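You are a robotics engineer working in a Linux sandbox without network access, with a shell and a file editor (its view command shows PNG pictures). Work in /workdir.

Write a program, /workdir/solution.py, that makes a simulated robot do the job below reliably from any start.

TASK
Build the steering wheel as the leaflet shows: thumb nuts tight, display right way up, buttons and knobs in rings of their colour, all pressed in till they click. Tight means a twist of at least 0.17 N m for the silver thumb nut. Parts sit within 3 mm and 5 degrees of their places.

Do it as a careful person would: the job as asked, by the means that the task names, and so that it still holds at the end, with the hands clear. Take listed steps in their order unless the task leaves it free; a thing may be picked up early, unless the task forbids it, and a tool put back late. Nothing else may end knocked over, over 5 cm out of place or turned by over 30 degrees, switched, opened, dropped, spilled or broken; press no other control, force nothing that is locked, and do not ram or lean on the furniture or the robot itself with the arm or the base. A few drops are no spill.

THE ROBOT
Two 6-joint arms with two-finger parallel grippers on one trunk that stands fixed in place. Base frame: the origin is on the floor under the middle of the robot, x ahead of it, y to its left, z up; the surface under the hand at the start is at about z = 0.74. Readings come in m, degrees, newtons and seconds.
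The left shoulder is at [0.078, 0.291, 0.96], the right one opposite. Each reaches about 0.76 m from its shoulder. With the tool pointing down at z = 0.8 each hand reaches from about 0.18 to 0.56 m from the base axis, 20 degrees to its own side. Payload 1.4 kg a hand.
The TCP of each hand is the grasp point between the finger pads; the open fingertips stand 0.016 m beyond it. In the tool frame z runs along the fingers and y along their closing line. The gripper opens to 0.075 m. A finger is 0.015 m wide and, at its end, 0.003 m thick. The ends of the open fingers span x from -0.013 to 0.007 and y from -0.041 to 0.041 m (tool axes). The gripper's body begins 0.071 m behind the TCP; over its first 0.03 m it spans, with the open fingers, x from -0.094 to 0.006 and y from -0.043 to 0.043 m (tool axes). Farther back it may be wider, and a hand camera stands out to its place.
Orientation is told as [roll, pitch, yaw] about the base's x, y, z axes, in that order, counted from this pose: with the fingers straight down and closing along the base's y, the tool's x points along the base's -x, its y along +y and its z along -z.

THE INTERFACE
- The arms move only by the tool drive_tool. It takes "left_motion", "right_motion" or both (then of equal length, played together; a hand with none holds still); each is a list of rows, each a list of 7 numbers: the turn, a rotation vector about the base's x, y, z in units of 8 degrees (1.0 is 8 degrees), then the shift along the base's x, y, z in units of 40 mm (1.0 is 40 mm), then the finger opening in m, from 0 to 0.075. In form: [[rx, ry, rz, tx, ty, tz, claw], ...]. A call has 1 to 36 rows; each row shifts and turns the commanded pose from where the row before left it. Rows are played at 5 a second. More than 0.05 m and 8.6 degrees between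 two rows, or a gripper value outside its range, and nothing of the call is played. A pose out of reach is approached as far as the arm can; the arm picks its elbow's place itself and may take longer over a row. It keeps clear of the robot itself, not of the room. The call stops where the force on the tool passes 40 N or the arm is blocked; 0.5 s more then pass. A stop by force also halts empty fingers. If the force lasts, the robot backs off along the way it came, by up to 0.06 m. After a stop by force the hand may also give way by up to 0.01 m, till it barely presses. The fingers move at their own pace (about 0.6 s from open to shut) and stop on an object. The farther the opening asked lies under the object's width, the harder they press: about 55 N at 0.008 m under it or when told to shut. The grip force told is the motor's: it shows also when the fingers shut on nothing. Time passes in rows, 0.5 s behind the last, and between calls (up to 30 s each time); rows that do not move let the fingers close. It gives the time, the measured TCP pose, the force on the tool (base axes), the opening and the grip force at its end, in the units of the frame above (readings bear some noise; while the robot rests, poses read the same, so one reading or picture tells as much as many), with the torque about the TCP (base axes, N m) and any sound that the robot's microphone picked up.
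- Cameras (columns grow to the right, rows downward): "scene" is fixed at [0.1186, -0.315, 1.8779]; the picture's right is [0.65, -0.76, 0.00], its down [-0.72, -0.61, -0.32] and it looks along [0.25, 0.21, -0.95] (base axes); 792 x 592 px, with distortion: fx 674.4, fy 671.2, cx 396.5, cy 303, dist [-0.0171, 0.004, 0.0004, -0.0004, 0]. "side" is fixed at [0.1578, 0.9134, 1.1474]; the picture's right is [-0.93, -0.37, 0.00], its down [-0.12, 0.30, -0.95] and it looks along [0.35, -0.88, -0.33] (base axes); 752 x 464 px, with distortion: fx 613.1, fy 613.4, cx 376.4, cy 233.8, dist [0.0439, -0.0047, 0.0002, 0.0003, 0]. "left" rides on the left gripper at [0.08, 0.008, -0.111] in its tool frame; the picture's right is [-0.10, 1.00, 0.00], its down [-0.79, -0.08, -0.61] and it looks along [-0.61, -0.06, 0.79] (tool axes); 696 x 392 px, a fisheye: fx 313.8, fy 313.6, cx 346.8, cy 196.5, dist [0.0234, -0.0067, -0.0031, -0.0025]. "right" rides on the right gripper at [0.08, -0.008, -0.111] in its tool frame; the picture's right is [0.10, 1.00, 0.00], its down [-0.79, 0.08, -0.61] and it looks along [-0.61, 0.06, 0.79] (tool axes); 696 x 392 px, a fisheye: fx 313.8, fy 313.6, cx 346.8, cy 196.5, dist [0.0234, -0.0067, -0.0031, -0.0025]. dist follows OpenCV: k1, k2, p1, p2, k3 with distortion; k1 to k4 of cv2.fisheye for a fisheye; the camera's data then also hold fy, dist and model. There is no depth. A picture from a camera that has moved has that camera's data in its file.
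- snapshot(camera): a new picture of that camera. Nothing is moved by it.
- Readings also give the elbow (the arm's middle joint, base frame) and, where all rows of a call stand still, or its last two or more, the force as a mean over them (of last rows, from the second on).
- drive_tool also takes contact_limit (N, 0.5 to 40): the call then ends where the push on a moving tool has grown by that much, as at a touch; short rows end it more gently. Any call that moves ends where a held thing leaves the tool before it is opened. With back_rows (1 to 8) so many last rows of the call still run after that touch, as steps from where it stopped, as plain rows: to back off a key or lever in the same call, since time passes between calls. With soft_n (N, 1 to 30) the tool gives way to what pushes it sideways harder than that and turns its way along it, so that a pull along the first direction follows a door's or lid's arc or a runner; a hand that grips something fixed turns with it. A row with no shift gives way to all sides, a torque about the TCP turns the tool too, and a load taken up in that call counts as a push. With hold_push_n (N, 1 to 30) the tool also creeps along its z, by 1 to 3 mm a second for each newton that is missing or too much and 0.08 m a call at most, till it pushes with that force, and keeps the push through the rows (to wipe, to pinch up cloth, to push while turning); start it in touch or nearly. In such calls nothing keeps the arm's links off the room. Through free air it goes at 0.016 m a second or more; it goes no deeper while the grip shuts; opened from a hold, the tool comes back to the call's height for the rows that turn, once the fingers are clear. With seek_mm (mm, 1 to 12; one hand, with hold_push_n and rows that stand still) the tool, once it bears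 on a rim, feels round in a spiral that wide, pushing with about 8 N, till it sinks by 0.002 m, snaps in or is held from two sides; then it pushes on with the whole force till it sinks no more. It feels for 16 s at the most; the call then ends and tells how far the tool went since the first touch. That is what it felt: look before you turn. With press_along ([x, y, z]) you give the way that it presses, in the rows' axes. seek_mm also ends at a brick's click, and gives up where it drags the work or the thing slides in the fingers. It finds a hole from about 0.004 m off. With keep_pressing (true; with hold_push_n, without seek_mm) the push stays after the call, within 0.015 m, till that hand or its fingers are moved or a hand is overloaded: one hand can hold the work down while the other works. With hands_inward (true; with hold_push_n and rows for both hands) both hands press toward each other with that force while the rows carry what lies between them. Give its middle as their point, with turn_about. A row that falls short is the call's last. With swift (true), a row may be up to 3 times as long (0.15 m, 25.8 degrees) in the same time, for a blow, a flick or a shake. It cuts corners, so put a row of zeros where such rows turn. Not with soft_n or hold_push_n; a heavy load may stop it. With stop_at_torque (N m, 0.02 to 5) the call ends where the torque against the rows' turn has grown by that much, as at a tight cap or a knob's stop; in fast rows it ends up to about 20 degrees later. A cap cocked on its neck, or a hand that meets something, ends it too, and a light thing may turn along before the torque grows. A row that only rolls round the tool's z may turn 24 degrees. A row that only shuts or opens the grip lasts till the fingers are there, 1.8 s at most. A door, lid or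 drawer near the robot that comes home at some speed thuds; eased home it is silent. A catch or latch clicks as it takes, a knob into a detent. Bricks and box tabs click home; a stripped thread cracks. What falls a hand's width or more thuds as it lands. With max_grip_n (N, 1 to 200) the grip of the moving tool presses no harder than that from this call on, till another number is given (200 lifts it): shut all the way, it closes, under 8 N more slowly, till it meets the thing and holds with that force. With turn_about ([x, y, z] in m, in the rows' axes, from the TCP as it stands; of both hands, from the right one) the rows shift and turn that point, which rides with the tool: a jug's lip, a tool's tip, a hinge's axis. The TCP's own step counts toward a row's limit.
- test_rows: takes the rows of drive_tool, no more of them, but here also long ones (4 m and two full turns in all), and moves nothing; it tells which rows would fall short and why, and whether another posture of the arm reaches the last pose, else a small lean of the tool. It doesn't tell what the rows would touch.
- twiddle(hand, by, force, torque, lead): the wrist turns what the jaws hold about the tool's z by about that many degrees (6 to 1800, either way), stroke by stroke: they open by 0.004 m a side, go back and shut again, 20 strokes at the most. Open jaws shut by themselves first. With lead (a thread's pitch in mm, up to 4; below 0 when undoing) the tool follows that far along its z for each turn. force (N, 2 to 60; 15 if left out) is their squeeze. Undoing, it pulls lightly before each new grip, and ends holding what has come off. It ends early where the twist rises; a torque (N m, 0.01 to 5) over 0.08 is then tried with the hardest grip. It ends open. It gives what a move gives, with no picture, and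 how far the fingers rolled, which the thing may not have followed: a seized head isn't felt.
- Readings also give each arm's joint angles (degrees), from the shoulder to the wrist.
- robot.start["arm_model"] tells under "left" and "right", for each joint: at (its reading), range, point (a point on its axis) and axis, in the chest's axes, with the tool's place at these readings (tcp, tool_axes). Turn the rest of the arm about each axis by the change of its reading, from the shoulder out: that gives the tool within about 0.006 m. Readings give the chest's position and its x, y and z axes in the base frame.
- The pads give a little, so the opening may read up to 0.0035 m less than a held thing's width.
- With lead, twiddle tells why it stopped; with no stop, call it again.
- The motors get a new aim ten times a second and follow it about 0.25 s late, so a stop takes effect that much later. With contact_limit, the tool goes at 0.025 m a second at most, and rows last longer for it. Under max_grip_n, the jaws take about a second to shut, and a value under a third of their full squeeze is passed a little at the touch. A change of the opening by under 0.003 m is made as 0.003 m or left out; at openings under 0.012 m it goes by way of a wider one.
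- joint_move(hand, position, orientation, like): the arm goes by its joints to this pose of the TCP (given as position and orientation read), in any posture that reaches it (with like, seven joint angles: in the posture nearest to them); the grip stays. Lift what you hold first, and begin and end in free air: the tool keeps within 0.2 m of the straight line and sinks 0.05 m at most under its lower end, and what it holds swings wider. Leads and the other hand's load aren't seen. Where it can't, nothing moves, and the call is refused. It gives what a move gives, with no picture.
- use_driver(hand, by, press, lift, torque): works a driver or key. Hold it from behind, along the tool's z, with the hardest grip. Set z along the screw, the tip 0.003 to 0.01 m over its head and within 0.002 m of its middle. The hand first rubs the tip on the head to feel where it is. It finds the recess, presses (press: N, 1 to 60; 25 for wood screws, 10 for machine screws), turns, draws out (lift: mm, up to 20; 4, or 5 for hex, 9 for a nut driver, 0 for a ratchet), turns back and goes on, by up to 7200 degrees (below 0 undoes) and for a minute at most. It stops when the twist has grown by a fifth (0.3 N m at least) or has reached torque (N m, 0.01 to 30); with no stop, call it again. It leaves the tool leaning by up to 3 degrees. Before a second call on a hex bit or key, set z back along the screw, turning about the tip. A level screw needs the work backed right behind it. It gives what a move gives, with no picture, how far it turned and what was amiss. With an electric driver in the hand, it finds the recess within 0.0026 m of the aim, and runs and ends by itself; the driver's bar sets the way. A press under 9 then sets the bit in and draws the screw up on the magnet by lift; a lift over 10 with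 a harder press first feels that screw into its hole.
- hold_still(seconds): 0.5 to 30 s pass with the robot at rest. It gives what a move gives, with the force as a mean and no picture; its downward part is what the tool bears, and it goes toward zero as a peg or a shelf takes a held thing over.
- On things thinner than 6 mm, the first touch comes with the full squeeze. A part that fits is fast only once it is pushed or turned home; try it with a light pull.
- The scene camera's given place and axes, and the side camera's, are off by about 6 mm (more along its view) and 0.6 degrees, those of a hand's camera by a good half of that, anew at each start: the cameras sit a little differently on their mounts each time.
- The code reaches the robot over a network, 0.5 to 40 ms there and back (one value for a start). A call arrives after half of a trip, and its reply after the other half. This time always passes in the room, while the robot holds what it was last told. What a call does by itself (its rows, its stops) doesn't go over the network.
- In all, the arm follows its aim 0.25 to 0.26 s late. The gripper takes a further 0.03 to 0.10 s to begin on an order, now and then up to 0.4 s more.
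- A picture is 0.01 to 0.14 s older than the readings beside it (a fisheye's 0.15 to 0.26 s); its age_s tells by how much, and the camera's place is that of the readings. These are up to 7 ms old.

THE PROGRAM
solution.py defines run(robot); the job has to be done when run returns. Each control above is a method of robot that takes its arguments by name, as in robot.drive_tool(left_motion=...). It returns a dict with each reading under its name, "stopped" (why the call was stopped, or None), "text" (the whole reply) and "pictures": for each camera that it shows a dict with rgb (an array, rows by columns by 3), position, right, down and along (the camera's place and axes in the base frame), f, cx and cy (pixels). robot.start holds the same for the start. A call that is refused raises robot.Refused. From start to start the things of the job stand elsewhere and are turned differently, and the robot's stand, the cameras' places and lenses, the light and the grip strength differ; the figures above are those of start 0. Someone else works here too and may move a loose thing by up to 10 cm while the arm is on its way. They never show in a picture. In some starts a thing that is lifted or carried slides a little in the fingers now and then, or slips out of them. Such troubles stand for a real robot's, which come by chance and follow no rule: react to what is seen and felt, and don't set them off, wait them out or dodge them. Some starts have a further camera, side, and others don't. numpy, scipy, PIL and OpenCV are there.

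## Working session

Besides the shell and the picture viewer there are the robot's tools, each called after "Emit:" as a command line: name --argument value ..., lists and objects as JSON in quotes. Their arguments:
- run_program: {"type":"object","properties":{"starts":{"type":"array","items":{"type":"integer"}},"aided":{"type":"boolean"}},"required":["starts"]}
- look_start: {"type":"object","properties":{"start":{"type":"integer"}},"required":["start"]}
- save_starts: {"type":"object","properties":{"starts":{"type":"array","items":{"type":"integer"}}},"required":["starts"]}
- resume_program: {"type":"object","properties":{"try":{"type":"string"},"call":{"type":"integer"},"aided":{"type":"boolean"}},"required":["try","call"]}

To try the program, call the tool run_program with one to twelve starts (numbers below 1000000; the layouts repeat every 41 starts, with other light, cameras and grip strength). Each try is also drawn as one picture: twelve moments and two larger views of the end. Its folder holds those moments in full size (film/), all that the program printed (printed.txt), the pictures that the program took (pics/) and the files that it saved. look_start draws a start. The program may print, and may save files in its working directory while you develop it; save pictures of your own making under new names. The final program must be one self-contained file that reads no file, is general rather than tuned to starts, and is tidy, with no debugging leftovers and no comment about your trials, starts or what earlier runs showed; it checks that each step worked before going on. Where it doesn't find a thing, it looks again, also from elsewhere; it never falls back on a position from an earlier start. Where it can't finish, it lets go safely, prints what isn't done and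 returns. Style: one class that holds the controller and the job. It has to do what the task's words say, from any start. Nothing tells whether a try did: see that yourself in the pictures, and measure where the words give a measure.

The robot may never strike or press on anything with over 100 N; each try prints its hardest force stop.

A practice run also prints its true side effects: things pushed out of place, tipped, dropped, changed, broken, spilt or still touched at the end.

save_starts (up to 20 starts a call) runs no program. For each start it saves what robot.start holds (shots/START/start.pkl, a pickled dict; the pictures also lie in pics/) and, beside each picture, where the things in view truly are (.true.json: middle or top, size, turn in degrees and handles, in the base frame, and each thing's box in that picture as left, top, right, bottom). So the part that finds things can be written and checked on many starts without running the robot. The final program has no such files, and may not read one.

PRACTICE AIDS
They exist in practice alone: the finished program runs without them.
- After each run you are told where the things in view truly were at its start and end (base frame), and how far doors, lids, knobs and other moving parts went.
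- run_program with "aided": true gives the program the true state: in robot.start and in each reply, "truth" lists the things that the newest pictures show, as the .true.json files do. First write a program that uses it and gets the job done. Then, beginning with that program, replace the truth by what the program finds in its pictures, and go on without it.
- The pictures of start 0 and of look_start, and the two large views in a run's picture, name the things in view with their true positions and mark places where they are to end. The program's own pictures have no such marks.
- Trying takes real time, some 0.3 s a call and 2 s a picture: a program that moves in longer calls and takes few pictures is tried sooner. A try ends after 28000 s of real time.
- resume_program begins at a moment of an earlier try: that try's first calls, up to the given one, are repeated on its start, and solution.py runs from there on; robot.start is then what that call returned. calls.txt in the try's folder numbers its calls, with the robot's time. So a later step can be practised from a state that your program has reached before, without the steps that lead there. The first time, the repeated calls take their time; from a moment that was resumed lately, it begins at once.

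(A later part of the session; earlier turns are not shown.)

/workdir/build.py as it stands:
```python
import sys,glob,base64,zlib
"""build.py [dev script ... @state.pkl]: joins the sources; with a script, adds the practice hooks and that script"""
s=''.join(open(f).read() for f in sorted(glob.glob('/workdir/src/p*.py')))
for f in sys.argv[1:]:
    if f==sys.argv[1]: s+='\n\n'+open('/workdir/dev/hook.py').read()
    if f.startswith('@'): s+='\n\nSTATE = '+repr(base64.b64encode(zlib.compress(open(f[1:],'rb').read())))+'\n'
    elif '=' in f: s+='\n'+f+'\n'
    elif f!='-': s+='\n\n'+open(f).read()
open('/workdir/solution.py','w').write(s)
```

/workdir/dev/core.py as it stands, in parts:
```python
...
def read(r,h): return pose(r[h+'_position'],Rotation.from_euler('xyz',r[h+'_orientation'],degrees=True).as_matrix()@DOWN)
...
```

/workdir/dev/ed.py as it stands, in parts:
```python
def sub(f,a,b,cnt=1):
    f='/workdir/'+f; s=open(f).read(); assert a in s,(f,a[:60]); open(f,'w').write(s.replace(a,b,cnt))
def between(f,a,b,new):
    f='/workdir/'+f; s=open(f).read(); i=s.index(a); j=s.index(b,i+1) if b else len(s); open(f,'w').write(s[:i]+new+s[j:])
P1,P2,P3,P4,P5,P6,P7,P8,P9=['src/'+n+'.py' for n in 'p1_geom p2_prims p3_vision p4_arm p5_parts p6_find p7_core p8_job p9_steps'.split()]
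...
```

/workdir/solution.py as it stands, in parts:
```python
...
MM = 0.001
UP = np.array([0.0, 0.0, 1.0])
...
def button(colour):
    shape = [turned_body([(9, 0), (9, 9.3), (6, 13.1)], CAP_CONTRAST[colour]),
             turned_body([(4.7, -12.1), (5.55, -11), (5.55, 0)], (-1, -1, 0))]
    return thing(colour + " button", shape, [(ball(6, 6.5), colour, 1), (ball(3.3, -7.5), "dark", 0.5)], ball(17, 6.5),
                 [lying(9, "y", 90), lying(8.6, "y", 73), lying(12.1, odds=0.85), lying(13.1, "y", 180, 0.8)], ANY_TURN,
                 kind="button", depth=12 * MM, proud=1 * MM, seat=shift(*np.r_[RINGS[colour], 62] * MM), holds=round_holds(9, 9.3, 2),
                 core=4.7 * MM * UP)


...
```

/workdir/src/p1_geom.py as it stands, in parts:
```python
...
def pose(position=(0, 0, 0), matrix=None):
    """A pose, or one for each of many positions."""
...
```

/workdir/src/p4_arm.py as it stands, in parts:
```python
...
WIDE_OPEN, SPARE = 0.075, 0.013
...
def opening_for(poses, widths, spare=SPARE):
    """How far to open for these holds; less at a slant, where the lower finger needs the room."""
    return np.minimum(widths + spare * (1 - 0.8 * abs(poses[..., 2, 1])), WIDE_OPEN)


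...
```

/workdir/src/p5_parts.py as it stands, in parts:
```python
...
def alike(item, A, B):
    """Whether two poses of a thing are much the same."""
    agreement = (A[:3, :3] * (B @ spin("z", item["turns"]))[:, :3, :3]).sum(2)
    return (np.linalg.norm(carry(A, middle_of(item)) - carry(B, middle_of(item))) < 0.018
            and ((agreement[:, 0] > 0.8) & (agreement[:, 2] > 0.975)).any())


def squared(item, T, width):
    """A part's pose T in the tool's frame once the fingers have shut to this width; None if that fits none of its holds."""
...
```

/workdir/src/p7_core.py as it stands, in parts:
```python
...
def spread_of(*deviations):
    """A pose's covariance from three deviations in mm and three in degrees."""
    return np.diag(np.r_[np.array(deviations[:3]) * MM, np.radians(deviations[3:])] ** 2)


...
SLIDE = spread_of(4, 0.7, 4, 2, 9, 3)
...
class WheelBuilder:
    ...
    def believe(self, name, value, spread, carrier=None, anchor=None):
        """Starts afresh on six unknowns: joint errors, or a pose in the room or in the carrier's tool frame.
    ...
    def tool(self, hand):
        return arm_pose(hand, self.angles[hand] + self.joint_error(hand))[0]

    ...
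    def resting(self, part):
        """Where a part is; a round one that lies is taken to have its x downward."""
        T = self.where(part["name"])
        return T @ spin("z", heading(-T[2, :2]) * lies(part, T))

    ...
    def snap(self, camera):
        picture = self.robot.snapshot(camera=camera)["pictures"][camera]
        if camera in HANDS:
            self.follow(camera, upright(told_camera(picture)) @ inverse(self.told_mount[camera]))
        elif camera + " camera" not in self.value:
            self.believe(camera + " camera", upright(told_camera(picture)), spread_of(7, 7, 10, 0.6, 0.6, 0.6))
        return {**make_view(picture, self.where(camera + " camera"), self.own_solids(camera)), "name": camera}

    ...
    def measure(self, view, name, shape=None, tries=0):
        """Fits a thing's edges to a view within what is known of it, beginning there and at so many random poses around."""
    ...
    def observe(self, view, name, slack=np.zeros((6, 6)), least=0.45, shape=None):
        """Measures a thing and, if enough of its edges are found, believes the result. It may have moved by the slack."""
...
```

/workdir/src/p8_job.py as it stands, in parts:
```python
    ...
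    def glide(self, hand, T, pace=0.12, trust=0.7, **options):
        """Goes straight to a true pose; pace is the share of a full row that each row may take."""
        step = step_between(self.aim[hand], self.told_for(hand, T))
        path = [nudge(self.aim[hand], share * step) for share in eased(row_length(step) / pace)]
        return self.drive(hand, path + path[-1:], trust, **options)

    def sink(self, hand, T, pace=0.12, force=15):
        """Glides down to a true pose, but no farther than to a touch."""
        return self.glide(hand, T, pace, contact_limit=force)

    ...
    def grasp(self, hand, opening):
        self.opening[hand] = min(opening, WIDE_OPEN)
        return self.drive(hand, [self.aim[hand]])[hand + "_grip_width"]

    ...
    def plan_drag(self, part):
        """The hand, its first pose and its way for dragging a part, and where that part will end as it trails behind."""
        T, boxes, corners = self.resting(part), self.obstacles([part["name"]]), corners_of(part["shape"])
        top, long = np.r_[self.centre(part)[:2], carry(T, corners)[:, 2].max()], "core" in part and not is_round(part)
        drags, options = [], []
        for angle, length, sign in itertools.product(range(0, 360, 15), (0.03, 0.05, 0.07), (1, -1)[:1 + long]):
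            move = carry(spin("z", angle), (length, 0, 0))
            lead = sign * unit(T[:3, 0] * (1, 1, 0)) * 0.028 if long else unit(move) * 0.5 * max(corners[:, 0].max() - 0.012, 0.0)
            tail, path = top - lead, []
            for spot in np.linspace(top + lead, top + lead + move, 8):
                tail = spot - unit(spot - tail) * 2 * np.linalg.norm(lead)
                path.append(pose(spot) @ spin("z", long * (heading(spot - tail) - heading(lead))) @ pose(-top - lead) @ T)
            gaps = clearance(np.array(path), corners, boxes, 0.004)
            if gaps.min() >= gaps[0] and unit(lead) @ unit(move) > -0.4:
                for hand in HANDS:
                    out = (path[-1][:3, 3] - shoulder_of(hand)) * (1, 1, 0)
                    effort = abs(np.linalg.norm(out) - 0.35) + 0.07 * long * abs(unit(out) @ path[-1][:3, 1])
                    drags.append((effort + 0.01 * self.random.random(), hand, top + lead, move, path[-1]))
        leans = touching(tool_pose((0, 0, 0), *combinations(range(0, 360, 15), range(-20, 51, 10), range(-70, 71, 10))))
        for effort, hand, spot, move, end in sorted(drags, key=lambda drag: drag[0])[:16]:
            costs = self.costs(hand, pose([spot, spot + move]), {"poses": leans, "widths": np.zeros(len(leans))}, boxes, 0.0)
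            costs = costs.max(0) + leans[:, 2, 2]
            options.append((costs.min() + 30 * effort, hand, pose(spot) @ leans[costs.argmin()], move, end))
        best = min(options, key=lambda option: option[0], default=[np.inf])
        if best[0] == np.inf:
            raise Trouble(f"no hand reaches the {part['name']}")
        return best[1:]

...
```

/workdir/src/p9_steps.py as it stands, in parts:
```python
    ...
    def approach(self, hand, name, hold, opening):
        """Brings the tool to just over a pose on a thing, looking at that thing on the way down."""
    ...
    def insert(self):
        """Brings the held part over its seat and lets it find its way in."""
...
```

```bash
cd /workdir && cat src/p9_steps.py; cat dev/hook.py
```

```text
    # ------------------------------------------------------------ taking and laying down

    def locate(self, part, aside):
        """Looks closely at a part with the hand that is to take it, and gives the plan for that."""
        if part["name"] not in self.known:
            self.search([part])
        if part["name"] not in self.known:
            raise Trouble(f"the {part['name']} is nowhere to be seen")
        way, looked = self.plan(part, aside), []
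        hand = way["hand"] if way else min(HANDS, key=lambda hand: np.linalg.norm(self.centre(part) - shoulder_of(hand)))
        while hand not in looked:
            looked.append(hand)
            self.take_turn(hand)
            self.inspect(hand, part)
            way = self.plan(part, aside, hand)
            hand = way["hand"] if way else hand
        self.take_turn(hand)
        return way

    def approach(self, hand, name, hold, opening):
        """Brings the tool to just over a pose on a thing, looking at that thing on the way down."""
        def above(height):
            T = self.resting(self.things[name]) @ hold
            return pose(height * unit(UP - T[2, 1] * T[:3, 1])) @ T

        self.opening[hand] = min(opening, WIDE_OPEN)
        self.travel(hand, above(0.045))
        for height in (0.022, 0.011):
            if not self.observe(self.snap(hand), name):
                raise Trouble(f"the {name} does not show under the fingers")
            self.sink(hand, above(height), 0.15)
        return above

    def pick(self, part, way):
        """Takes a part in the planned way, lifts it and sees how it sits in the fingers."""
        name, hand = part["name"], way["hand"]
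        self.failed_holds[name].append((hand, self.resting(part) @ way["poses"]))
        above = self.approach(hand, name, way["poses"], way["widths"] + SPARE)
        self.sink(hand, above(0.0), force=8)
        if self.tool(hand)[2, 3] > above(0.007)[2, 3]:
            raise Trouble(f"the fingers met something beside the {name}")
        source, width = self.resting(part), self.grasp(hand, 0.0)
        in_hand = inverse(self.tool(hand)) @ source
        if not 0.8 * part["holds"]["widths"].min() - 1 * MM < width < 1.1 * way["widths"] + 3 * MM:
            self.grasp(hand, way["widths"] + SPARE)
            raise Trouble(f"the fingers did not shut on the {name}")
        self.believe(name, in_hand, spread_of(1.5, 1.5, 1.5, 2, 3, 2), hand)
        self.held = {"hand": hand, "part": part, "width": width, "taken at": self.tool(hand), "square": False}
        if source[2, 3] > TABLE + 0.018 and "blocks" in part:
            self.blocks.append(box_around(carry(source, at_height(part["blocks"], 0) * MM), heading(source[:3, 0])))
        self.rise(hand, 0.035, 0.3)
        self.held["width"] = self.reading[hand + "_grip_width"]
        square = squared(part, in_hand, self.held["width"])
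        self.held["square"] = square is not None
        if self.held["square"]:
            self.believe(name, square, spread_of(1.5, 1.0, 1.5, 1.5, 3, 1.5), hand)
        self.observe(self.snap(hand), name, SLIDE if self.held["square"] else spread_of(3, 3, 3, 12, 12, 12))
        self.failed_holds[name].pop()

    def drag(self, part):
        """Draws a part that no hand can take into easier reach, with the shut fingers on its top."""
        name, T = part["name"], self.resting(part)
        hand, start, move, end = self.plan_drag(part)
        self.take_turn(hand)
        above = self.approach(hand, name, inverse(T) @ start, 0.0)
        self.sink(hand, above(-0.005), 0.08, 4)
        self.glide(hand, pose(move) @ self.tool(hand), 0.1, 1.0, hold_push_n=3, press_along=[0, 0, -1])
        self.rise(hand, 0.04)
        self.believe(name, end, spread_of(20, 20, 3, 5, 5, 20))

    def load_at(self, T, height=0.0):
        """The tool's pose that puts the held part this high over the pose T."""
        return shift(z=height) @ T @ inverse(self.value[self.held["part"]["name"]])

    def let_go(self, T):
        """The held part is at T from now on."""
        self.believe(self.held["part"]["name"], T, spread_of(3, 3, 3, 3, 3, 5), anchor=self.held["hand"] + " fingers")
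        self.held = None

    def release(self, T):
        hand, width = self.held["hand"], self.held["width"]
        self.let_go(T)
        self.grasp(hand, width + 0.011)
        self.rise(hand, 0.04)

    def lay_down(self, place):
        """Sets the held part down at this pose, by feel."""
        hand, name = self.held["hand"], self.held["part"]["name"]
        self.travel(hand, self.load_at(place, 0.03))
        self.observe(self.snap(hand), name, SLIDE)
        self.sink(hand, self.load_at(place, 0.012))
        self.sink(hand, self.load_at(place, -0.004), 0.06, 3)
        self.release(place)

    # ------------------------------------------------------------ seating

    def see_base(self, view):
        return self.observe(view, self.base(), spread_of(0.6, 0.6, 0.3, 0.2, 0.2, 0.5))

    def look_at_work(self, hand):
        """Measures the held part and the work in one view, and tells whether the work showed."""
        view, name = self.snap(hand), self.held["part"]["name"]
        self.loosen(name, spread_of(0.2, 0.1, 0.2, 0.2, 0.4, 0.2))
        self.observe(view, name, SLIDE)
        return self.see_base(view)

    def height_over_seat(self):
        """How high the held part is seen over its seat; the arm may be bent by a load, so nothing is learnt from it."""
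        hand, part = self.held["hand"], self.held["part"]
        value, spread = dict(self.value), self.spread.copy()
        self.loosen(hand + " play", np.eye(6) * PLAY ** 2)
        self.look_at_work(hand)
        height = self.where(part["name"])[2, 3] - self.seat_of(part)[2, 3]
        self.value, self.spread = value, spread
        return height

    def insert(self):
        """Brings the held part over its seat and lets it find its way in."""
        hand, part, clicks = self.held["hand"], self.held["part"], self.clicks
        depth, proud = part["depth"], max(part["proud"], overhang(self.load_way())[0] * (part["kind"] != "plate"))
        twist = spin("z", part["turns"][self.seating_costs(hand, part, self.load_way(), self.obstacles()).argmin()])

        def above(height):
            return self.load_at(self.seat_of(part) @ twist, height)

        def is_in():
            return self.clicks > clicks or self.height_over_seat() < proud + min(3.5 * MM, 0.55 * (depth - proud))

        self.travel(hand, above(depth + 0.04))
        self.brought.add(part["name"])
        for width in (4, 6, 8):
            seen = self.look_at_work(hand)
            for height in (0.018, 0.009):
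                self.sink(hand, above(depth + height), 0.15)
                seen |= self.look_at_work(hand)
            if not seen:
                self.distrust(hand)
                raise Trouble(f"the seat of the {part['name']} does not show")
            self.sink(hand, above(depth + 0.004), 0.05)
            self.sink(hand, above(proud - 0.004), 0.08, 4)
            if is_in():
                return
            self.push(hand, 8, 2, seek_mm=width)
            if is_in():
                return
            self.push(hand, 2)
            self.rise(hand, max(above(depth + 0.025)[2, 3] - self.tool(hand)[2, 3], 0.005), 0.15)
        raise Trouble(f"the {part['name']} does not go in")

    def seat(self):
        """Seats the held part, and presses it home at once if the hold suits that."""
        hand, part, clicks = self.held["hand"], self.held["part"], self.clicks
        self.insert()
        for force in (20, 30):
            if part["kind"] in CLICKING and self.clicks == clicks and self.tool(hand)[2, 2] < -0.86:
                self.push(hand, force)
        if self.clicks > clicks:
            self.clicked.add(part["name"])
        self.push(hand, 2)
        self.release(self.where(part["name"]))
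        return hand

    def seen_at_seat(self, hand, part):
        """How far a part is seen from its seat, in the room's axes; None where it does not show there."""
        view = self.snap(hand)
        self.see_base(view)
        view["camera"], seat = self.where(hand + " camera"), self.seat_of(part)
        screens, doubt = self.screens(view, part["name"]), spread_of(0.6, 0.6, 4, 1.5, 1.5, 1)
        fits = [fit_shape(view, part["shape"], seat, doubt, screens, 6, shift(z=z) @ seat) for z in np.arange(0, 0.013, 0.003)]
        fit = max(fits, key=lambda fit: fit["share"])
        return step_between(seat, fit["pose"]) if fit["share"] > 0.45 and fit["count"] > 15 else None

    def confirm(self, hand, part, slack=3 * MM):
        """Counts a part as seated if it is seen down at its seat, from where the hand is or from elsewhere."""
        name, point = part["name"], self.seat_of(part)[:3, 3]
        if name in self.seated:
            self.seated.remove(name)
        self.known.add(name)
        self.believe(name, self.seat_of(part), spread_of(0.5, 0.5, 0.5, 0.3, 0.3, 1), anchor=self.base())
        for yaw in (None, 50, -50):
            if yaw is not None:
                self.look_at(hand, point, yaw, 20, 0.17 + np.linalg.norm(corners_of(part["shape"]), axis=1).max())
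            off = self.seen_at_seat(hand, part)
            if off is not None and off[2] < part["proud"] + slack:
                self.believe(name, nudge(self.seat_of(part), off), spread_of(0.5, 0.5, 0.5, 0.3, 0.3, 1), anchor=self.base())
                self.seated.append(name)
                return
        self.clicked.discard(name)
        raise Trouble(f"the {name} does not sit at its seat")

    def press_home(self, part):
        """Presses on a seated part with the shut fingers until it clicks, and gives the hand that did."""
        point, clicks = self.seat_of(part)[:3, 3] + corners_of(part["shape"])[:, 2].max() * UP, self.clicks
        leans = touching(tool_pose((0, 0, 0), *combinations(ANY_TURN, range(-12, 51, 6))))
        way = {"poses": leans, "widths": np.zeros(len(leans))}
        costs = {hand: self.costs(hand, pose([point + 4 * MM * UP]), way, self.obstacles(), 0.0)[0] + 3 * leans[:, 2, 2]
                 + 0.2 * (hand in self.parked) for hand in HANDS}
        hand = min(HANDS, key=lambda hand: costs[hand].min())
        if costs[hand].min() == np.inf:
            raise Trouble(f"no hand can press the {part['name']}")
        on_base = inverse(self.where(self.base())) @ pose(point) @ leans[costs[hand].argmin()]
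        self.take_turn(hand)
        above = self.approach(hand, self.base(), on_base, 0.0)
        self.sink(hand, above(-0.006), 0.08, 4)
        for force in (18, 30):
            if self.clicks == clicks:
                self.push(hand, force)
        if self.clicks == clicks:
            self.drive(hand, [shift(z=-depth * MM) @ self.aim[hand] for depth in range(3, 31, 3)], 1.0)
        if self.clicks > clicks:
            self.clicked.add(part["name"])
        self.rise(hand, 0.045)
        return hand

    # ------------------------------------------------------------ tightening

    def plan_strokes(self, part):
        """The hand, its hold on a nut that is on its stud, and the yaws between which it can turn that nut."""
        boxes, options = self.obstacles([part["name"]]), []
        for hand, hold in itertools.product(HANDS, holds([((0, 0), 0, 22, 0)], [4], range(2, 57, 4))["poses"]):
            place = pose(self.seat_of(part)[:3, 3])
            yaws = heading(place[:3, 3] - shoulder_of(hand)) + np.arange(-115, 116, 5)
            free = self.ease(hand, place @ spin("z", yaws) @ hold, 0.036, boxes) > 0.4
            for good, run in itertools.groupby(zip(yaws, free), lambda pair: pair[1]):
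                span = [yaw for yaw, _ in run]
                merit = min(span[-1] - span[0], 180) + 200 * -hold[2, 2] - 30 * (hand in self.parked)
                if good and span[-1] - span[0] >= 20:
                    middle, half = np.mean(span), min(span[-1] - span[0], 180) / 2
                    options.append((merit, hand, hold, middle + half, middle - half))
        if not options:
            raise Trouble(f"no hand can turn the {part['name']}")
        return max(options, key=lambda option: option[0])[1:]

    def tighten(self, part):
        """Runs a nut down stroke by stroke, and tightens it until it holds well over the twist that is asked."""
        hand, hold, first, last = self.plan_strokes(part)
        rate, squeeze, yaw, turned = 14 * min(1.0, 0.1 / (0.06 + 0.22 * np.linalg.norm(hold[:2, 2]))), 0.018, (first + last) / 2, 0.0

        def at(angle):
            return pose(self.seat_of(part)[:3, 3]) @ spin("z", angle) @ hold

        def swing(start, end, opening, wait, pace=rate, trust=0.0, **options):
            self.opening[hand] = opening
            shares = np.r_[np.zeros(wait), eased(abs(end - start) / pace), [1.0] * (trust > 0)]
            self.drive(hand, [self.told_for(hand, at(start + share * (end - start))) for share in shares], trust, swift=True, **options)
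            return start + wrap(heading(self.tool(hand)[:3, 1]) - heading(at((start + end) / 2)[:3, 1])) + (end - start) / 2

        def twists(opening, enough=np.inf):
            """The twists at the wrist after each of some short steps."""
            steps, found = np.linspace(*(first + last) / 2 + np.array([1, -1]) * min(20, (first - last) / 2), 5), []
            swing(yaw, steps[0], 0.036, 1, trust=0.4)
            for start, end in zip(steps, steps[1:]):
                reached = swing(start, end, opening, 3 * (not found), 5)
                found.append(self.reading[hand + "_torque"][2])
                if found[-1] > enough:
                    break
            return reached, max(found)

        self.take_turn(hand)
        self.approach(hand, self.base(), inverse(self.where(self.base())) @ at(yaw), 0.036)
        self.sink(hand, at(yaw))
        yaw, idle = twists(0.036)
        while turned < 11 * 360:
            swing(yaw, first, 0.036, 1, trust=0.4)
            yaw = swing(first, last, squeeze, 2, stop_at_torque=0.3)
            turned += max(first - yaw, 20)
            squeeze += np.clip((self.reading[hand + "_gripper_force"] - 24) * 0.07 * MM, -0.5 * MM, 0.5 * MM)
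            if self.reading["stopped"] or turned > 6.3 * 360:
                yaw, twist = twists(squeeze - 3.5 * MM, idle + 0.3)
                if twist > idle + 0.3:
                    break
        self.grasp(hand, 0.036)
        self.rise(hand, 0.04)
        self.confirm(hand, part)
        if turned >= 11 * 360 or self.value[part["name"]][2, 3] > self.seat_of(part)[2, 3] + 2.5 * MM:
            raise Trouble(f"the {part['name']} is not tight")

    # ------------------------------------------------------------ the job

    def recover(self):
        """Gets the hands clear, and lays down what they hold."""
        for hand in HANDS:
            if hand not in self.parked:
                self.rise(hand, 0.04)
        if self.held:
            try:
                place = self.plan_load(True)
            except Trouble:
                place = self.held["taken at"] @ self.value[self.held["part"]["name"]]
            self.lay_down(place)

    def advance(self, part, aside):
        """Moves a part on by one step: within reach, to a better place, or to its seat and fast."""
        name = part["name"]
        if name not in self.seated:
            way = self.locate(part, aside)
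            if np.linalg.norm(self.where(name)[:3, 3] - self.seat_of(part)[:3, 3]) < part["proud"] + 3 * MM:
                hand = min(HANDS, key=lambda hand: hand in self.parked)
            elif way is None:
                return self.drag(part)
            else:
                self.pick(part, way)
                place = self.plan_load(aside)
                if place is not None:
                    return self.lay_down(place)
                hand = self.seat()
            self.confirm(hand, part)
        if part["kind"] == "nut":
            self.tighten(part)
        elif part["kind"] in CLICKING and name not in self.clicked:
            self.confirm(self.press_home(part), part)
            if name not in self.clicked:
                raise Trouble(f"the {name} did not click")
        self.done.append(name)

    def work_on(self, part, aside=False):
        """Advances a part and tells whether that went well; if not, gets ready for another try."""
        try:
            self.advance(part, aside)
            return True
        except (Trouble, self.robot.Refused) as trouble:
            print(f"Trying again: {trouble}.")
        for _ in range(3):
            try:
                self.recover()
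                break
            except (Trouble, self.robot.Refused):
                continue
        return False

    def survey(self):
        self.search(self.fixtures + self.parts)
        if "jig" not in self.known:
            raise Trouble("the jig is nowhere to be seen")
        corners = np.concatenate([carry(self.where(name), corners_of(self.things[name]["shape"])) for name in self.known])
        among = np.zeros(self.bare.shape, np.uint8)
        cv2.fillConvexPoly(among, cv2.convexHull(((corners - GRID[0, 0])[:, :2] / GRID_STEP).astype(np.int32)), 1)
        self.bare &= among > 0

    def build(self):
        self.survey()
        for part in self.parts[1:]:
            for _ in range(4):
                if part["name"] not in self.known or not self.is_hemmed_in(part):
                    break
                self.work_on(part, aside=True)
        for _, step in itertools.groupby(self.parts, lambda part: part["name"] if part["kind"] == "plate" else part["kind"]):
            waiting = [(part, 9) for part in step]
            while waiting:
                part, tries = waiting.pop(0)
                went_well = self.work_on(part)
                if part["name"] not in self.done:
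                    if not tries:
                        raise Trouble(f"the {part['name']} could not be fitted")
                    waiting.insert(0 if went_well else len(waiting), (part, tries - 1))

    def run(self):
        try:
            self.build()
        except (Trouble, self.robot.Refused) as trouble:
            print(f"Stopped: {trouble}.")
        if self.held:
            self.release(self.where(self.held["part"]["name"]))
        for hand in HANDS:
            self.park(hand)
        missing = [part["name"] for part in self.parts if part["name"] not in self.done]
        print("Not done: " + ", ".join(missing) + "." if missing else "The steering wheel is built.")


def run(robot):
    WheelBuilder(robot).run()
# ---- practice hooks
import pickle, time as _time, traceback
np.set_printoptions(precision=1, suppress=True, linewidth=220)
U6 = np.array([1e3, 1e3, 1e3, 57.3, 57.3, 57.3])
_W = WheelBuilder
_state = dict(calls=0, truth=None, time=0.0, fails={})
_log = open('log.txt', 'w')
STATE, MAXFAIL, STOP_AFTER, PICS = None, 4, None, True
def say(*a): print(f"[{_state['calls']}]", *a, file=_log, flush=True)
NAMES = {'paddle bar': ('shift paddle bar', (0, -.4, 2)), 'spacer': ('wheel spacer', (0, -8, 7)), 'wheel plate': ('steering wheel plate', (0, 11, 2)), 'clamp plate': ('clamp plate', (0, -8, 4)), 'display': ('dash display', (0, 0, 4))}
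for _c in BUTTONS: NAMES[_c + ' button'] = (_c + ' push button', (0, 0, .5))
for _c in KNOBS: NAMES[_c + ' knob'] = (_c + ' rotary knob', (0, 0, 3))
for _i in range(3): NAMES[f'thumb nut {_i + 1}'] = ('silver thumb nut', (0, 0, 6.3))
def show(T): return np.r_[T[:3, 3] * 1e3, heading(T[:3, 0]), math.degrees(math.acos(min(T[2, 2], 1)))]
def showtool(T): return np.r_[T[:3, 3] * 1e3, wrap(heading(T[:3, 1]) - 90), math.degrees(math.atan2(-T[2, 0], -T[2, 2])), math.degrees(math.asin(T[2, 1]))]
def true_of(b, name, T=None):
    if name not in NAMES or not _state['truth'] or name not in b.value: return ''
    T = b.where(name) if T is None else T
    n, c = NAMES[name]; P = carry(T, np.array(c) * MM); L = [t for t in _state['truth'] if t['name'] == n]
    if not L: return ''
    t = min(L, key=lambda t: np.linalg.norm(P - t['centre']))
    return f"| true {(np.array(t['centre']) * 1e3).round().astype(int)} y{t['yaw']:.0f} t{t['tilt']} bel-true {(P - t['centre']) * 1e3} y{heading(T[:3, 0]):.0f} t{show(T)[4]:.0f}"
def _short(s):
    for a, c in (('the force on the tool changed by as much as was asked', 'TOUCH'), ("; the commanded pose now lies on the row's line, as far along as the tool got", ''), ('; the commanded pose is now the measured one', ''), ('stopped in ', ''), (' (right hand)', ''), (' (left hand)', '')): s = s.replace(a, c)
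    return s
class _Spy:
    def __init__(s, robot): s._r = robot; s.start = robot.start; s.Refused = robot.Refused; _state['truth'] = robot.start.get('truth')
    def __getattr__(s, name):
        f = getattr(s._r, name)
        def call(**kw):
            try: r = f(**kw)
            finally: _state['calls'] += 1
            if r.get('truth'): _state['truth'] = r['truth']
            _state['time'] = r.get('time', _state['time'])
            extra = {k.replace('the left tool ', '').replace('the right tool ', '')[:24]: v for k, v in r.items() if 'joints allow' not in k and k not in ('taken', 'stops so far', 'text', 'pictures', 'truth', 'stopped', 'time', 'chest position', 'chest axes') and not k.startswith(('left_', 'right_', 'left joints', 'right joints', 'taken', 'stopped in'))}
            if name == 'drive_tool':
                h = 'left' if 'left_motion' in kw else 'right'; o = {k: v for k, v in kw.items() if 'motion' not in k and k != 'press_along'}
                say(f"    d {h[0]} n{len(kw[h + '_motion'])} t{r['time']:.0f}", o or '', 'F', np.array(r.get(h + '_mean force', r[h + '_contact_force'])), 'tz', r[h + '_torque'][2], 'w%.1f g%.0f' % (r[h + '_grip_width'] * 1e3, r[h + '_gripper_force']), 'HEARD ' + str(extra.pop('heard')) if 'heard' in extra else '', _short(r.get('stopped') or ''), extra or '')
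            return r
        return call
_init = _W.__init__
def _init2(self, robot): _init(self, _Spy(robot))
_W.__init__ = _init2
_KEYS = ('value', 'carrier', 'slot', 'angles', 'opening', 'told_mount', 'known', 'seated', 'blocks', 'false_places')
_snap = _W.snap
def _snap2(self, camera):
    v = _snap(self, camera); v['n'] = _state['calls']
    if PICS:
        v['draw'] = cv2.resize((255 * (v['picture']['rgb'] / 255.) ** .75).astype(np.uint8), None, fx=2, fy=2, interpolation=cv2.INTER_CUBIC)
        cv2.imwrite(f"o{v['n']:04d}.jpg", v['draw'][:, :, ::-1], [cv2.IMWRITE_JPEG_QUALITY, 80])
        pickle.dump(dict(picture={k: x for k, x in v['picture'].items() if k != 'rgb'}, name=camera, belief={k: getattr(self, k) for k in _KEYS}, spread=self.spread.astype(np.float32),
                     reading={k: x for k, x in self.reading.items() if k not in ('pictures', 'text', 'truth')}, truth=_state['truth']), open(f"s{v['n']:04d}.pkl", 'wb'))
    return v
_W.snap = _snap2
def _dots(b, view, name, shape, T, good):
    if not PICS: return
    view['camera'] = b.where(view['name'] + ' camera')
    t = edge_table(view, shape or b.things[name]['shape'], T, b.screens(view, name), 3)
    if t is not None:
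        ok = (t['weights'] * np.exp(-.5 * (t['offsets'] / .8) ** 2)).sum(1) > .2
        for p, o in zip(t['pixels'], ok): cv2.circle(view['draw'], tuple(np.round(((p + .5) * 2 - .5) * 8).astype(int)), 7, ((0, 255, 0) if good else (255, 255, 0)) if o else (255, 0, 255), -1, cv2.LINE_AA, 3)
        cv2.imwrite(f"o{view['n']:04d}.jpg", view['draw'][:, :, ::-1], [cv2.IMWRITE_JPEG_QUALITY, 80])
_observe = _W.observe
def _observe2(self, view, name, *a, **k):
    box, used = [], []; m, ac = self.measure, self.accept
    self.measure = lambda *a, **k: box.append(m(*a, **k)) or box[-1]
    self.accept = lambda f: (used.append(f), ac(f))
    try: good = _observe(self, view, name, *a, **k)
    finally: del self.measure, self.accept
    f = used[-1] if used else box[0]
    _dots(self, view, name, k.get('shape'), self.where(name), good)
    held = self.held and self.held['part']['name'] == name
    say(f"   see {view['name'][0]} {name} {'ok' if good else 'NO'}{' WIDE' if f is not box[0] else ''}", '/'.join('%.2f' % x['merit'] for x in box), f"n{f['count']}", f['step'] * U6, 'sd', np.sqrt(np.diag(f['doubt'])) * U6, true_of(self, name))
    return good
_W.observe = _observe2
_note = _W.note
def _note2(self, view, s):
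    _note(self, view, s); n = s['item']['name']; _dots(self, view, n, None, self.where(n), True)
    say(f"   spot {view['name'][0]} {n} {s['score']:.2f} p{s['paint']:.2f} e{s['share']:.2f} r{s['rest']}", show(self.where(n)).round().astype(int), true_of(self, n))
_W.note = _note2
def _trace(fn, text=None, after=None):
    f = getattr(_W, fn)
    def g(self, *a, **k):
        if text: say(' ', fn, text(self, *a, **k))
        try: r = f(self, *a, **k)
        except Trouble as e:
            if not hasattr(e, 'said'): e.said = 1; say('TROUBLE in', fn, e)
            raise
        if after: say(' ', fn, '->', after(self, r, *a, **k))
        return r
    setattr(_W, fn, g)
_trace('plan', after=lambda b, w, p, *a, **k: w and f"{w['hand']} cost {w['cost']:.2f} tool {showtool(b.resting(p) @ w['poses']).round().astype(int)} rel pitch {math.degrees(math.acos(-w['poses'][2, 2])):.0f} w{w['widths'] * 1e3:.1f} " + ('seat' if w['straight'] else 'relay' if 'lying' in w else 'ROUGH %.0f %.0f' % tuple(np.degrees(np.arcsin(w['poses'][[0, 2], 1])))))
_trace('plan_load', after=lambda b, w, a: f"sq{b.held.get('square')} w{b.held['width'] * 1e3:.1f} " + ('seat' if w is None else f"place {show(w).round().astype(int)} tool {showtool(b.load_at(w)).round().astype(int)}"))
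_trace('plan_drag', after=lambda b, r, p: f"{r[0]} tool {showtool(r[1]).round().astype(int)} move {r[2] * 1e3} from {show(b.resting(p)).round().astype(int)} to {show(r[3]).round().astype(int)}")
_trace('search', lambda b, items: [i['name'] for i in items][:4], lambda b, r, items: ['missing'] + [i['name'] for i in items if i['name'] not in b.known])
_trace('height_over_seat', after=lambda b, r: '%.1f' % (r * 1e3))
_trace('look_at_work', after=lambda b, r, h: (step_between(b.seat_of(b.held['part']), b.where(b.held['part']['name']))[:3] * 1e3, 'tilt %.1f' % show(b.where(b.held['part']['name']))[4]))
_trace('seen_at_seat', after=lambda b, r, h, p: (None if r is None else r * U6, true_of(b, p['name'], b.seat_of(p))))
_trace('plan_strokes', after=lambda b, r, p: (r[0], 'pitch %.0f' % showtool(r[1])[4], round(r[2]), round(r[3])))
for _fn in ('pick', 'locate', 'confirm', 'advance', 'approach', 'inspect', 'insert', 'seat', 'tighten', 'travel', 'drive'): _trace(_fn)
for _fn in ('recover', 'lay_down', 'release', 'press_home', 'drag', 'distrust'):
    if hasattr(_W, _fn): _trace(_fn, lambda *a, **k: '')
_work = _W.work_on
def _work2(self, part, aside=False):
    n = part['name']
    if n in self.done: return True
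    if STOP_AFTER and STOP_AFTER in self.done: raise Trouble('enough')
    if _state['fails'].get(n, 0) >= MAXFAIL:
        if part['kind'] == 'plate': raise Trouble('gave up on ' + n)
        say('GIVE UP', n); print('GIVE UP', n); self.done.append(n); return True
    d = {k: v for k, v in self.__dict__.items() if k not in ('robot', 'parts', 'fixtures', 'things') and not callable(v)}
    d['reading'] = {k: v for k, v in self.reading.items() if k not in ('pictures', 'truth')}; d['calls'] = _state['calls']
    if not self.held: pickle.dump(d, open(f"c{_state['calls']:04d}.pkl", 'wb'))
    say('====', n, 'aside' * aside, 't%.0f' % _state['time'])
    ok = _work(self, part, aside)
    if not ok: _state['fails'][n] = _state['fails'].get(n, 0) + 1
    return ok
_W.work_on = _work2
_hemmed = _W.is_hemmed_in
_W.is_hemmed_in = lambda self, part: not self.seated and _hemmed(self, part)
def restore(robot):
    import base64, zlib
    d = pickle.loads(zlib.decompress(base64.b64decode(STATE))); _state['calls'] = d.pop('calls')
    b = WheelBuilder.__new__(WheelBuilder); b.__dict__.update(d); b.robot = _Spy(robot)
    b.fixtures, b.parts = make_fixtures(), make_parts(); b.things = {i['name']: i for i in b.fixtures + b.parts}; b.survey = lambda: None
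    return b
def run(robot):
    try: (restore(robot) if STATE else WheelBuilder(robot)).run()
    except Exception: say(traceback.format_exc()); raise
    say('END t%.0f' % _state['time'])
```

```bash
cd /workdir && python - <<'E'
import sys; sys.path.insert(0,'dev')
from ed import *
sub(P9,'''        name, hand = part["name"], way["hand"]
        self.failed_holds[name].append((hand, self.resting(part) @ way["poses"]))
        above = self.approach(hand, name, way["poses"], way["widths"] + SPARE)
''','''        name, hand, hold = part["name"], way["hand"], self.resting(part) @ way["poses"]
        opening = float(opening_for(hold, way["widths"]))
        self.failed_holds[name].append((hand, hold))
        above = self.approach(hand, name, way["poses"], opening)
''')
sub(P9,'''            self.grasp(hand, way["widths"] + SPARE)
''','''            self.grasp(hand, opening)
''')
between(P9,'''        square = squared(part, in_hand, self.held["width"])
''','''        self.failed_holds[name].pop()
''','''        view, square = self.snap(hand), squared(part, in_hand, self.held["width"])
        if square is not None:
            to_beat = -1.0 if alike(part, in_hand, square) else self.measure(view, name)["merit"] - 0.1
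            self.believe(name, square, spread_of(1.5, 1.0, 1.5, 1.5, 3, 1.5), hand)
            self.held["square"] = self.measure(view, name)["merit"] > to_beat
        if not self.held["square"]:
            self.believe(name, in_hand, spread_of(1.5, 1.5, 1.5, 3, 3, 3), hand)
        self.observe(view, name, SLIDE if self.held["square"] else spread_of(3, 3, 3, 12, 12, 12))
''')
sub(P9,'''        self.sink(hand, above(-0.005), 0.08, 4)
        self.glide(hand, pose(move) @ self.tool(hand), 0.1, 1.0, hold_push_n=3, press_along=[0, 0, -1])''','''        self.sink(hand, above(-0.012), 0.08, 5)
        self.glide(hand, pose(move) @ self.tool(hand), 0.1, 1.0, hold_push_n=6, press_along=[0, 0, -1])''')
sub(P8,'''pose([spot, spot + move]), {"poses"''','''pose(np.linspace(spot, spot + move, 3)), {"poses"''')
E
sed -n '/def pick/,/def drag/p' src/p9_steps.py; cat dev/ed.py; cat dev/smoke.py
```

```text
    def pick(self, part, way):
        """Takes a part in the planned way, lifts it and sees how it sits in the fingers."""
        name, hand, hold = part["name"], way["hand"], self.resting(part) @ way["poses"]
        opening = float(opening_for(hold, way["widths"]))
        self.failed_holds[name].append((hand, hold))
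        above = self.approach(hand, name, way["poses"], opening)
        self.sink(hand, above(0.0), force=8)
        if self.tool(hand)[2, 3] > above(0.007)[2, 3]:
            raise Trouble(f"the fingers met something beside the {name}")
        source, width = self.resting(part), self.grasp(hand, 0.0)
        in_hand = inverse(self.tool(hand)) @ source
        if not 0.8 * part["holds"]["widths"].min() - 1 * MM < width < 1.1 * way["widths"] + 3 * MM:
            self.grasp(hand, opening)
            raise Trouble(f"the fingers did not shut on the {name}")
        self.believe(name, in_hand, spread_of(1.5, 1.5, 1.5, 2, 3, 2), hand)
        self.held = {"hand": hand, "part": part, "width": width, "taken at": self.tool(hand), "square": False}
        if source[2, 3] > TABLE + 0.018 and "blocks" in part:
            self.blocks.append(box_around(carry(source, at_height(part["blocks"], 0) * MM), heading(source[:3, 0])))
        self.rise(hand, 0.035, 0.3)
        self.held["width"] = self.reading[hand + "_grip_width"]
        view, square = self.snap(hand), squared(part, in_hand, self.held["width"])
        if square is not None:
            to_beat = -1.0 if alike(part, in_hand, square) else self.measure(view, name)["merit"] - 0.1
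            self.believe(name, square, spread_of(1.5, 1.0, 1.5, 1.5, 3, 1.5), hand)
            self.held["square"] = self.measure(view, name)["merit"] > to_beat
        if not self.held["square"]:
            self.believe(name, in_hand, spread_of(1.5, 1.5, 1.5, 3, 3, 3), hand)
        self.observe(view, name, SLIDE if self.held["square"] else spread_of(3, 3, 3, 12, 12, 12))
        self.failed_holds[name].pop()

    def drag(self, part):
def sub(f,a,b,cnt=1):
    f='/workdir/'+f; s=open(f).read(); assert a in s,(f,a[:60]); open(f,'w').write(s.replace(a,b,cnt))
def between(f,a,b,new):
    f='/workdir/'+f; s=open(f).read(); i=s.index(a); j=s.index(b,i+1) if b else len(s); open(f,'w').write(s[:i]+new+s[j:])
P1,P2,P3,P4,P5,P6,P7,P8,P9=['src/'+n+'.py' for n in 'p1_geom p2_prims p3_vision p4_arm p5_parts p6_find p7_core p8_job p9_steps'.split()]
HOOK='dev/hook.py'
"""runs the job against a perfect stand-in robot without pictures"""
import sys,os,pickle,glob,json,time
os.makedirs('/tmp/smoke',exist_ok=True); os.chdir('/tmp/smoke')
exec(compile(''.join(open(f).read() for f in sorted(glob.glob('/workdir/src/p*.py')))+'\n'+open('/workdir/dev/hook.py').read(),'src','exec'))
PICS=False
def truth(s):
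    seen={}
    for f in sorted(glob.glob(f'/workdir/shots/{s}/pics/*.true.json')):
        d=json.load(open(f))
        for t in (d if isinstance(d,list) else d['things']): seen[(t['name'],tuple(t['centre']))]=t
    return list(seen.values())
class Fake:
    class Refused(Exception): pass
    def __init__(s,st): s.start=st; s.T={h:told_tool(st,h) for h in HANDS}; s.w={h:.075 for h in HANDS}; s.t=0; s.b=None; s.n=0; s.worst=9
    def drive_tool(s,**k):
        h='left' if 'left_motion' in k else 'right'; m=3 if k.get('swift') else 1; r={'stopped':None}
        assert 1<=len(k[h+'_motion'])<=36
        for row in k[h+'_motion']:
            row=np.array(row); assert np.linalg.norm(row[:3])*8<8.6*m and np.linalg.norm(row[3:6])*.04<.05*m and 0<=row[6]<=.075,row
            s.T[h]=nudge(s.T[h],np.r_[row[3:6]*.04,np.radians(row[:3]*8)]); s.w[h]=row[6]; s.t+=.2
            if joint_room(arm_angles(h,s.T[h]))<-1: say('BEYOND',np.degrees(arm_angles(h,s.T[h])))
        s.t+=.5
        if k.get('hold_push_n',0)>=18: r['heard']='snap'
        for g in HANDS:
            r[g+'_position']=s.T[g][:3,3]; r[g+'_orientation']=Rotation.from_matrix((s.T[g]@TOOL_DOWN)[:3,:3]).as_euler('xyz',degrees=True)
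            r[g+'_grip_width']=s.w[g] if s.w[g]>0 else s.want; r[g+'_gripper_force']=24; r[g+'_contact_force']=[0,0,0]; r[g+'_torque']=[0,0,.5*(0<s.w[g]<.016)]
        r['time']=s.t; return r
def world(s,yaw0=180):
    st=pickle.load(open(f'/workdir/shots/{s}/start.pkl','rb')); f=Fake(st); f.want=.02; b=WheelBuilder(f); out,b.bare=pickle.load(open(f'/workdir/dev/worlds/world{s}.pkl','rb')); L=truth(s)
    if 'jig' not in out:
        J={0:(.487,-.043),8:(.44,-.11),12:(.49,-.05),20:(.44,-.14),21:(.44,-.04),24:(.44,.0),33:(.49,-.1),37:(.44,-.1),34:(.49,0)}[s]; out['jig']=shift(*J,TABLE)@spin('z',-90)
    for n,d in (('rack',shift(0,-.198)),('tray',shift(.31,.01)),('leaflet',shift(0,.195)@b.fixtures[3]['rests'][0])): out.setdefault(n,out['jig']@d)
    for p in b.parts:
        n=p['name']
        if n not in NAMES: continue
        t=[t for t in L if t['name']==NAMES[n][0]][int(n[-1])-1 if 'nut' in n else 0]
        if t['tilt']>30: out[n]=pose(t['centre'])@spin('z',t['yaw']+yaw0)@spin('y',t['tilt'])@shift(z=-.0005)
        else: out[n]=pose(t['centre'])@spin('z',t['yaw'])@pose(-np.array(NAMES[n][1])*MM)
    b.known=set(out)
    for n,P in out.items(): b.believe(n,P,spread_of(1,1,1,1,1,1))
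    b.snap=lambda c:{'name':c}; b.observe=lambda *a,**k:True
    b.inspect=lambda h,p:b.look_at(h,b.centre(p)); b.search=lambda items:None
    b.seen_at_seat=lambda *a:np.zeros(6); b.height_over_seat=lambda:0.0
    pick=b.pick
    def pick2(p,w):
        f.want=(w['widths'] if 'lying' in w else p['holds']['widths'][0] if not is_round(p) or abs(w['poses'][2,1])<.6 else w['widths'])-.001; pick(p,w)
    b.pick=pick2
    return b
if __name__=='__main__':
    for s in sys.argv[1:]:
        _log=open(f'log{s}.txt','w'); _state['fails']={}; t=time.time(); b=world(int(s)); b.run(); print(s,'robot time %.0f'%b.reading['time'],'calls',_state['calls'],'cpu %.0f'%(time.time()-t),flush=True)
```

```bash
cd /workdir && sed -i "s/b.snap=lambda c:{'name':c}; b.observe=lambda \*a,\*\*k:True/b.snap=lambda c:{'name':c}; b.observe=lambda *a,**k:True; b.measure=lambda *a,**k:{'merit':1.0}/" dev/smoke.py && (export OMP_NUM_THREADS=1 OPENBLAS_NUM_THREADS=1; timeout 550 python dev/smoke.py $(seq 0 2 40) > /tmp/sm0.txt 2>&1 & timeout 550 python dev/smoke.py $(seq 1 2 39) > /tmp/sm1.txt 2>&1; wait); cat /tmp/sm0.txt /tmp/sm1.txt
```

```text
The steering wheel is built.
0 robot time 1191 calls 493 cpu 33
The steering wheel is built.
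2 robot time 1572 calls 1084 cpu 20
The steering wheel is built.
4 robot time 1429 calls 1632 cpu 23
The steering wheel is built.
6 robot time 1292 calls 2176 cpu 54
The steering wheel is built.
8 robot time 1235 calls 2707 cpu 82
The steering wheel is built.
10 robot time 1449 calls 3248 cpu 35
The steering wheel is built.
12 robot time 1272 calls 3769 cpu 36
The steering wheel is built.
14 robot time 1207 calls 4285 cpu 41
The steering wheel is built.
16 robot time 1616 calls 4890 cpu 24
The steering wheel is built.
18 robot time 1168 calls 5381 cpu 25
The steering wheel is built.
20 robot time 1082 calls 5851 cpu 36
The steering wheel is built.
22 robot time 1305 calls 6379 cpu 46
Trying again: the red button is held askew.
Trying again: the red button is held askew.
Trying again: the red button is held askew.
Trying again: the red button is held askew.
GIVE UP red button
Trying again: the right grip is nowhere to be seen.
Trying again: the right grip is nowhere to be seen.
Trying again: the right grip is nowhere to be seen.
Trying again: the right grip is nowhere to be seen.
GIVE UP right grip
The steering wheel is built.
24 robot time 1306 calls 6921 cpu 83
The steering wheel is built.
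1 robot time 1056 calls 474 cpu 35
Trying again: the red button is held askew.
Trying again: the red button is held askew.
Trying again: the red button is held askew.
Trying again: the red button is held askew.
GIVE UP red button
The steering wheel is built.
3 robot time 1162 calls 994 cpu 50
The steering wheel is built.
5 robot time 1204 calls 1514 cpu 38
The steering wheel is built.
7 robot time 1217 calls 2017 cpu 39
Trying again: no hand reaches the right grip.
Trying again: no hand reaches the right grip.
Trying again: no hand reaches the right grip.
Trying again: no hand reaches the right grip.
GIVE UP right grip
The steering wheel is built.
9 robot time 1213 calls 2508 cpu 34
The steering wheel is built.
11 robot time 1460 calls 3065 cpu 26
The steering wheel is built.
13 robot time 1294 calls 3600 cpu 41
The steering wheel is built.
15 robot time 1473 calls 4156 cpu 34
The steering wheel is built.
17 robot time 1287 calls 4685 cpu 40
The steering wheel is built.
19 robot time 1454 calls 5249 cpu 26
The steering wheel is built.
21 robot time 1237 calls 5766 cpu 58
The steering wheel is built.
23 robot time 1267 calls 6290 cpu 38
The steering wheel is built.
25 robot time 1151 calls 6769 cpu 28
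The steering wheel is built.
27 robot time 1163 calls 7253 cpu 43
```

```bash
cd /workdir && grep -n -v "    d " /tmp/smoke/log3.txt | grep -A14 "==== red button" | head -60; grep -v "    d " /tmp/smoke/log24.txt | grep -A10 "==== red button" | head -30; (export OMP_NUM_THREADS=1 OPENBLAS_NUM_THREADS=1; timeout 500 python dev/smoke.py $(seq 26 2 40) > /tmp/sm0.txt 2>&1 & timeout 500 python dev/smoke.py $(seq 29 2 39) > /tmp/sm1.txt 2>&1; wait); cat /tmp/sm0.txt /tmp/sm1.txt
```

```text
455:[821] ==== red button  t837
456:[821]   plan -> right cost 2.44 tool [ 327 -214  759   12    0    4] rel pitch 76 w27.0 ROUGH 11 57
458:[822]   plan -> right cost 2.44 tool [ 327 -214  759   12    0    4] rel pitch 76 w27.0 ROUGH 11 57
465:[828] TROUBLE in plan_load the red button is held askew
466:[828]   recover 
468:[829] TROUBLE in plan_load the red button is held askew
469:[829]   lay_down 
473:[832]   release 
476:[834] ==== green button  t859
477:[834]   plan -> right cost 1.48 tool [ 212 -213  760   53  -12    0] rel pitch 102 w18.0 relay
479:[835]   plan -> right cost 1.48 tool [ 212 -213  760   53  -12    0] rel pitch 102 w18.0 relay
486:[841]   plan_load -> sqTrue w17.0 place [ 310 -342  749 -100   90] tool [ 310 -345  760   80  -12    0]
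487:[841]   lay_down 
491:[844]   release 
494:[846] ==== green button  t879
--
524:[867] ==== red button  t924
525:[867]   plan -> right cost 2.44 tool [ 327 -214  759   12    0    4] rel pitch 76 w27.0 ROUGH 11 57
527:[868]   plan -> right cost 2.44 tool [ 327 -214  759   12    0    4] rel pitch 76 w27.0 ROUGH 11 57
534:[874] TROUBLE in plan_load the red button is held askew
535:[874]   recover 
537:[875] TROUBLE in plan_load the red button is held askew
538:[875]   lay_down 
542:[878]   release 
545:[880] ==== red button  t945
546:[880]   plan -> right cost 2.44 tool [ 327 -214  759   12    0    4] rel pitch 76 w27.0 ROUGH 11 57
548:[881]   plan -> right cost 2.44 tool [ 327 -214  759   12    0    4] rel pitch 76 w27.0 ROUGH 11 57
555:[887] TROUBLE in plan_load the red button is held askew
556:[887]   recover 
558:[888] TROUBLE in plan_load the red button is held askew
559:[888]   lay_down 
563:[891]   release 
566:[893] ==== red button  t966
567:[893]   plan -> right cost 2.44 tool [ 327 -214  759   12    0    4] rel pitch 76 w27.0 ROUGH 11 57
569:[894]   plan -> right cost 2.44 tool [ 327 -214  759   12    0    4] rel pitch 76 w27.0 ROUGH 11 57
576:[900] TROUBLE in plan_load the red button is held askew
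577:[900]   recover 
579:[901] TROUBLE in plan_load the red button is held askew
580:[901]   lay_down 
584:[904]   release 
587:[906] GIVE UP red button
588:[906] ==== purple knob  t987
589:[906]   plan -> right cost 0.00 tool [ 415 -457  772  -26    8    0] rel pitch 8 w22.0 seat
591:[907]   plan -> right cost 0.00 tool [ 415 -457  772  -26    8    0] rel pitch 8 w22.0 seat
598:[913]   plan_load -> sqTrue w21.0 seat
600:[914]   look_at_work -> (array([ 0., -0., 48.]), 'tilt 0.0')
602:[915]   look_at_work -> (array([ 0., -0., 26.]), 'tilt 0.0')
[6763] ==== red button  t972
[6763]   plan -> left cost 2.34 tool [ 234 -152  759  -96    0    4] rel pitch 77 w27.4 ROUGH 12 68
[6765]   plan -> left cost 2.34 tool [ 234 -152  759  -96    0    4] rel pitch 77 w27.4 ROUGH 12 68
[6771] TROUBLE in plan_load the red button is held askew
[6771]   recover 
[6772] TROUBLE in plan_load the red button is held askew
[6772]   lay_down 
[6775]   release 
[6777] ==== green button  t1003
[6777]   plan -> right cost 1.64 tool [180  28 760 -14 -12   0] rel pitch 102 w18.0 relay
[6779]   plan -> right cost 1.64 tool [180  28 760 -14 -12   0] rel pitch 102 w18.0 relay
--
[6811] ==== red button  t1083
[6811]   plan -> left cost 2.34 tool [ 234 -152  759  -96    0    4] rel pitch 77 w27.4 ROUGH 12 68
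[6813]   plan -> left cost 2.34 tool [ 234 -152  759  -96    0    4] rel pitch 77 w27.4 ROUGH 12 68
[6819] TROUBLE in plan_load the red button is held askew
[6819]   recover 
[6820] TROUBLE in plan_load the red button is held askew
[6820]   lay_down 
[6823]   release 
[6825] ==== red button  t1114
[6825]   plan -> left cost 2.34 tool [ 234 -152  759  -96    0    4] rel pitch 77 w27.4 ROUGH 12 68
[6826]   plan -> left cost 2.34 tool [ 234 -152  759  -96    0    4] rel pitch 77 w27.4 ROUGH 12 68
[6832] TROUBLE in plan_load the red button is held askew
[6832]   recover 
[6833] TROUBLE in plan_load the red button is held askew
[6833]   lay_down 
[6836]   release 
[6838] ==== red button  t1136
[6838]   plan -> left cost 2.34 tool [ 234 -152  759  -96    0    4] rel pitch 77 w27.4 ROUGH 12 68
The steering wheel is built.
26 robot time 1508 calls 578 cpu 27
The steering wheel is built.
28 robot time 1131 calls 1083 cpu 34
The steering wheel is built.
30 robot time 1381 calls 1617 cpu 13
The steering wheel is built.
32 robot time 1170 calls 2105 cpu 20
The steering wheel is built.
34 robot time 1277 calls 2598 cpu 24
The steering wheel is built.
36 robot time 1282 calls 3094 cpu 27
The steering wheel is built.
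38 robot time 1424 calls 3637 cpu 22
The steering wheel is built.
40 robot time 1514 calls 4204 cpu 19
Trying again: the right grip is nowhere to be seen.
Trying again: the right grip is nowhere to be seen.
Trying again: the right grip is nowhere to be seen.
Trying again: the right grip is nowhere to be seen.
GIVE UP right grip
The steering wheel is built.
29 robot time 1201 calls 512 cpu 38
The steering wheel is built.
31 robot time 1412 calls 1086 cpu 26
The steering wheel is built.
33 robot time 1234 calls 1613 cpu 40
The steering wheel is built.
35 robot time 1517 calls 2169 cpu 18
The steering wheel is built.
37 robot time 1169 calls 2683 cpu 49
The steering wheel is built.
39 robot time 1523 calls 3256 cpu 20
```

```bash
cd /workdir && python - <<'E'
import sys; sys.path.insert(0,'dev')
from ed import *
sub(P5,'''                 core=4.7 * MM * UP)''','''                 core=4.7 * MM * UP, lay=[0, 1])''')
E
(export OMP_NUM_THREADS=1 OPENBLAS_NUM_THREADS=1; timeout 500 python dev/smoke.py 3 0 > /tmp/sm0.txt 2>&1 & timeout 500 python dev/smoke.py 24 8 > /tmp/sm1.txt 2>&1; wait); cat /tmp/sm0.txt /tmp/sm1.txt; python build.py - && python -c "import ast;ast.parse(open('solution.py').read())"
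```

```text
The steering wheel is built.
3 robot time 1163 calls 503 cpu 51
The steering wheel is built.
0 robot time 1190 calls 996 cpu 44
Trying again: the right grip is nowhere to be seen.
Trying again: the right grip is nowhere to be seen.
Trying again: the right grip is nowhere to be seen.
Trying again: the right grip is nowhere to be seen.
GIVE UP right grip
The steering wheel is built.
24 robot time 1266 calls 521 cpu 83
The steering wheel is built.
8 robot time 1239 calls 1052 cpu 62
```

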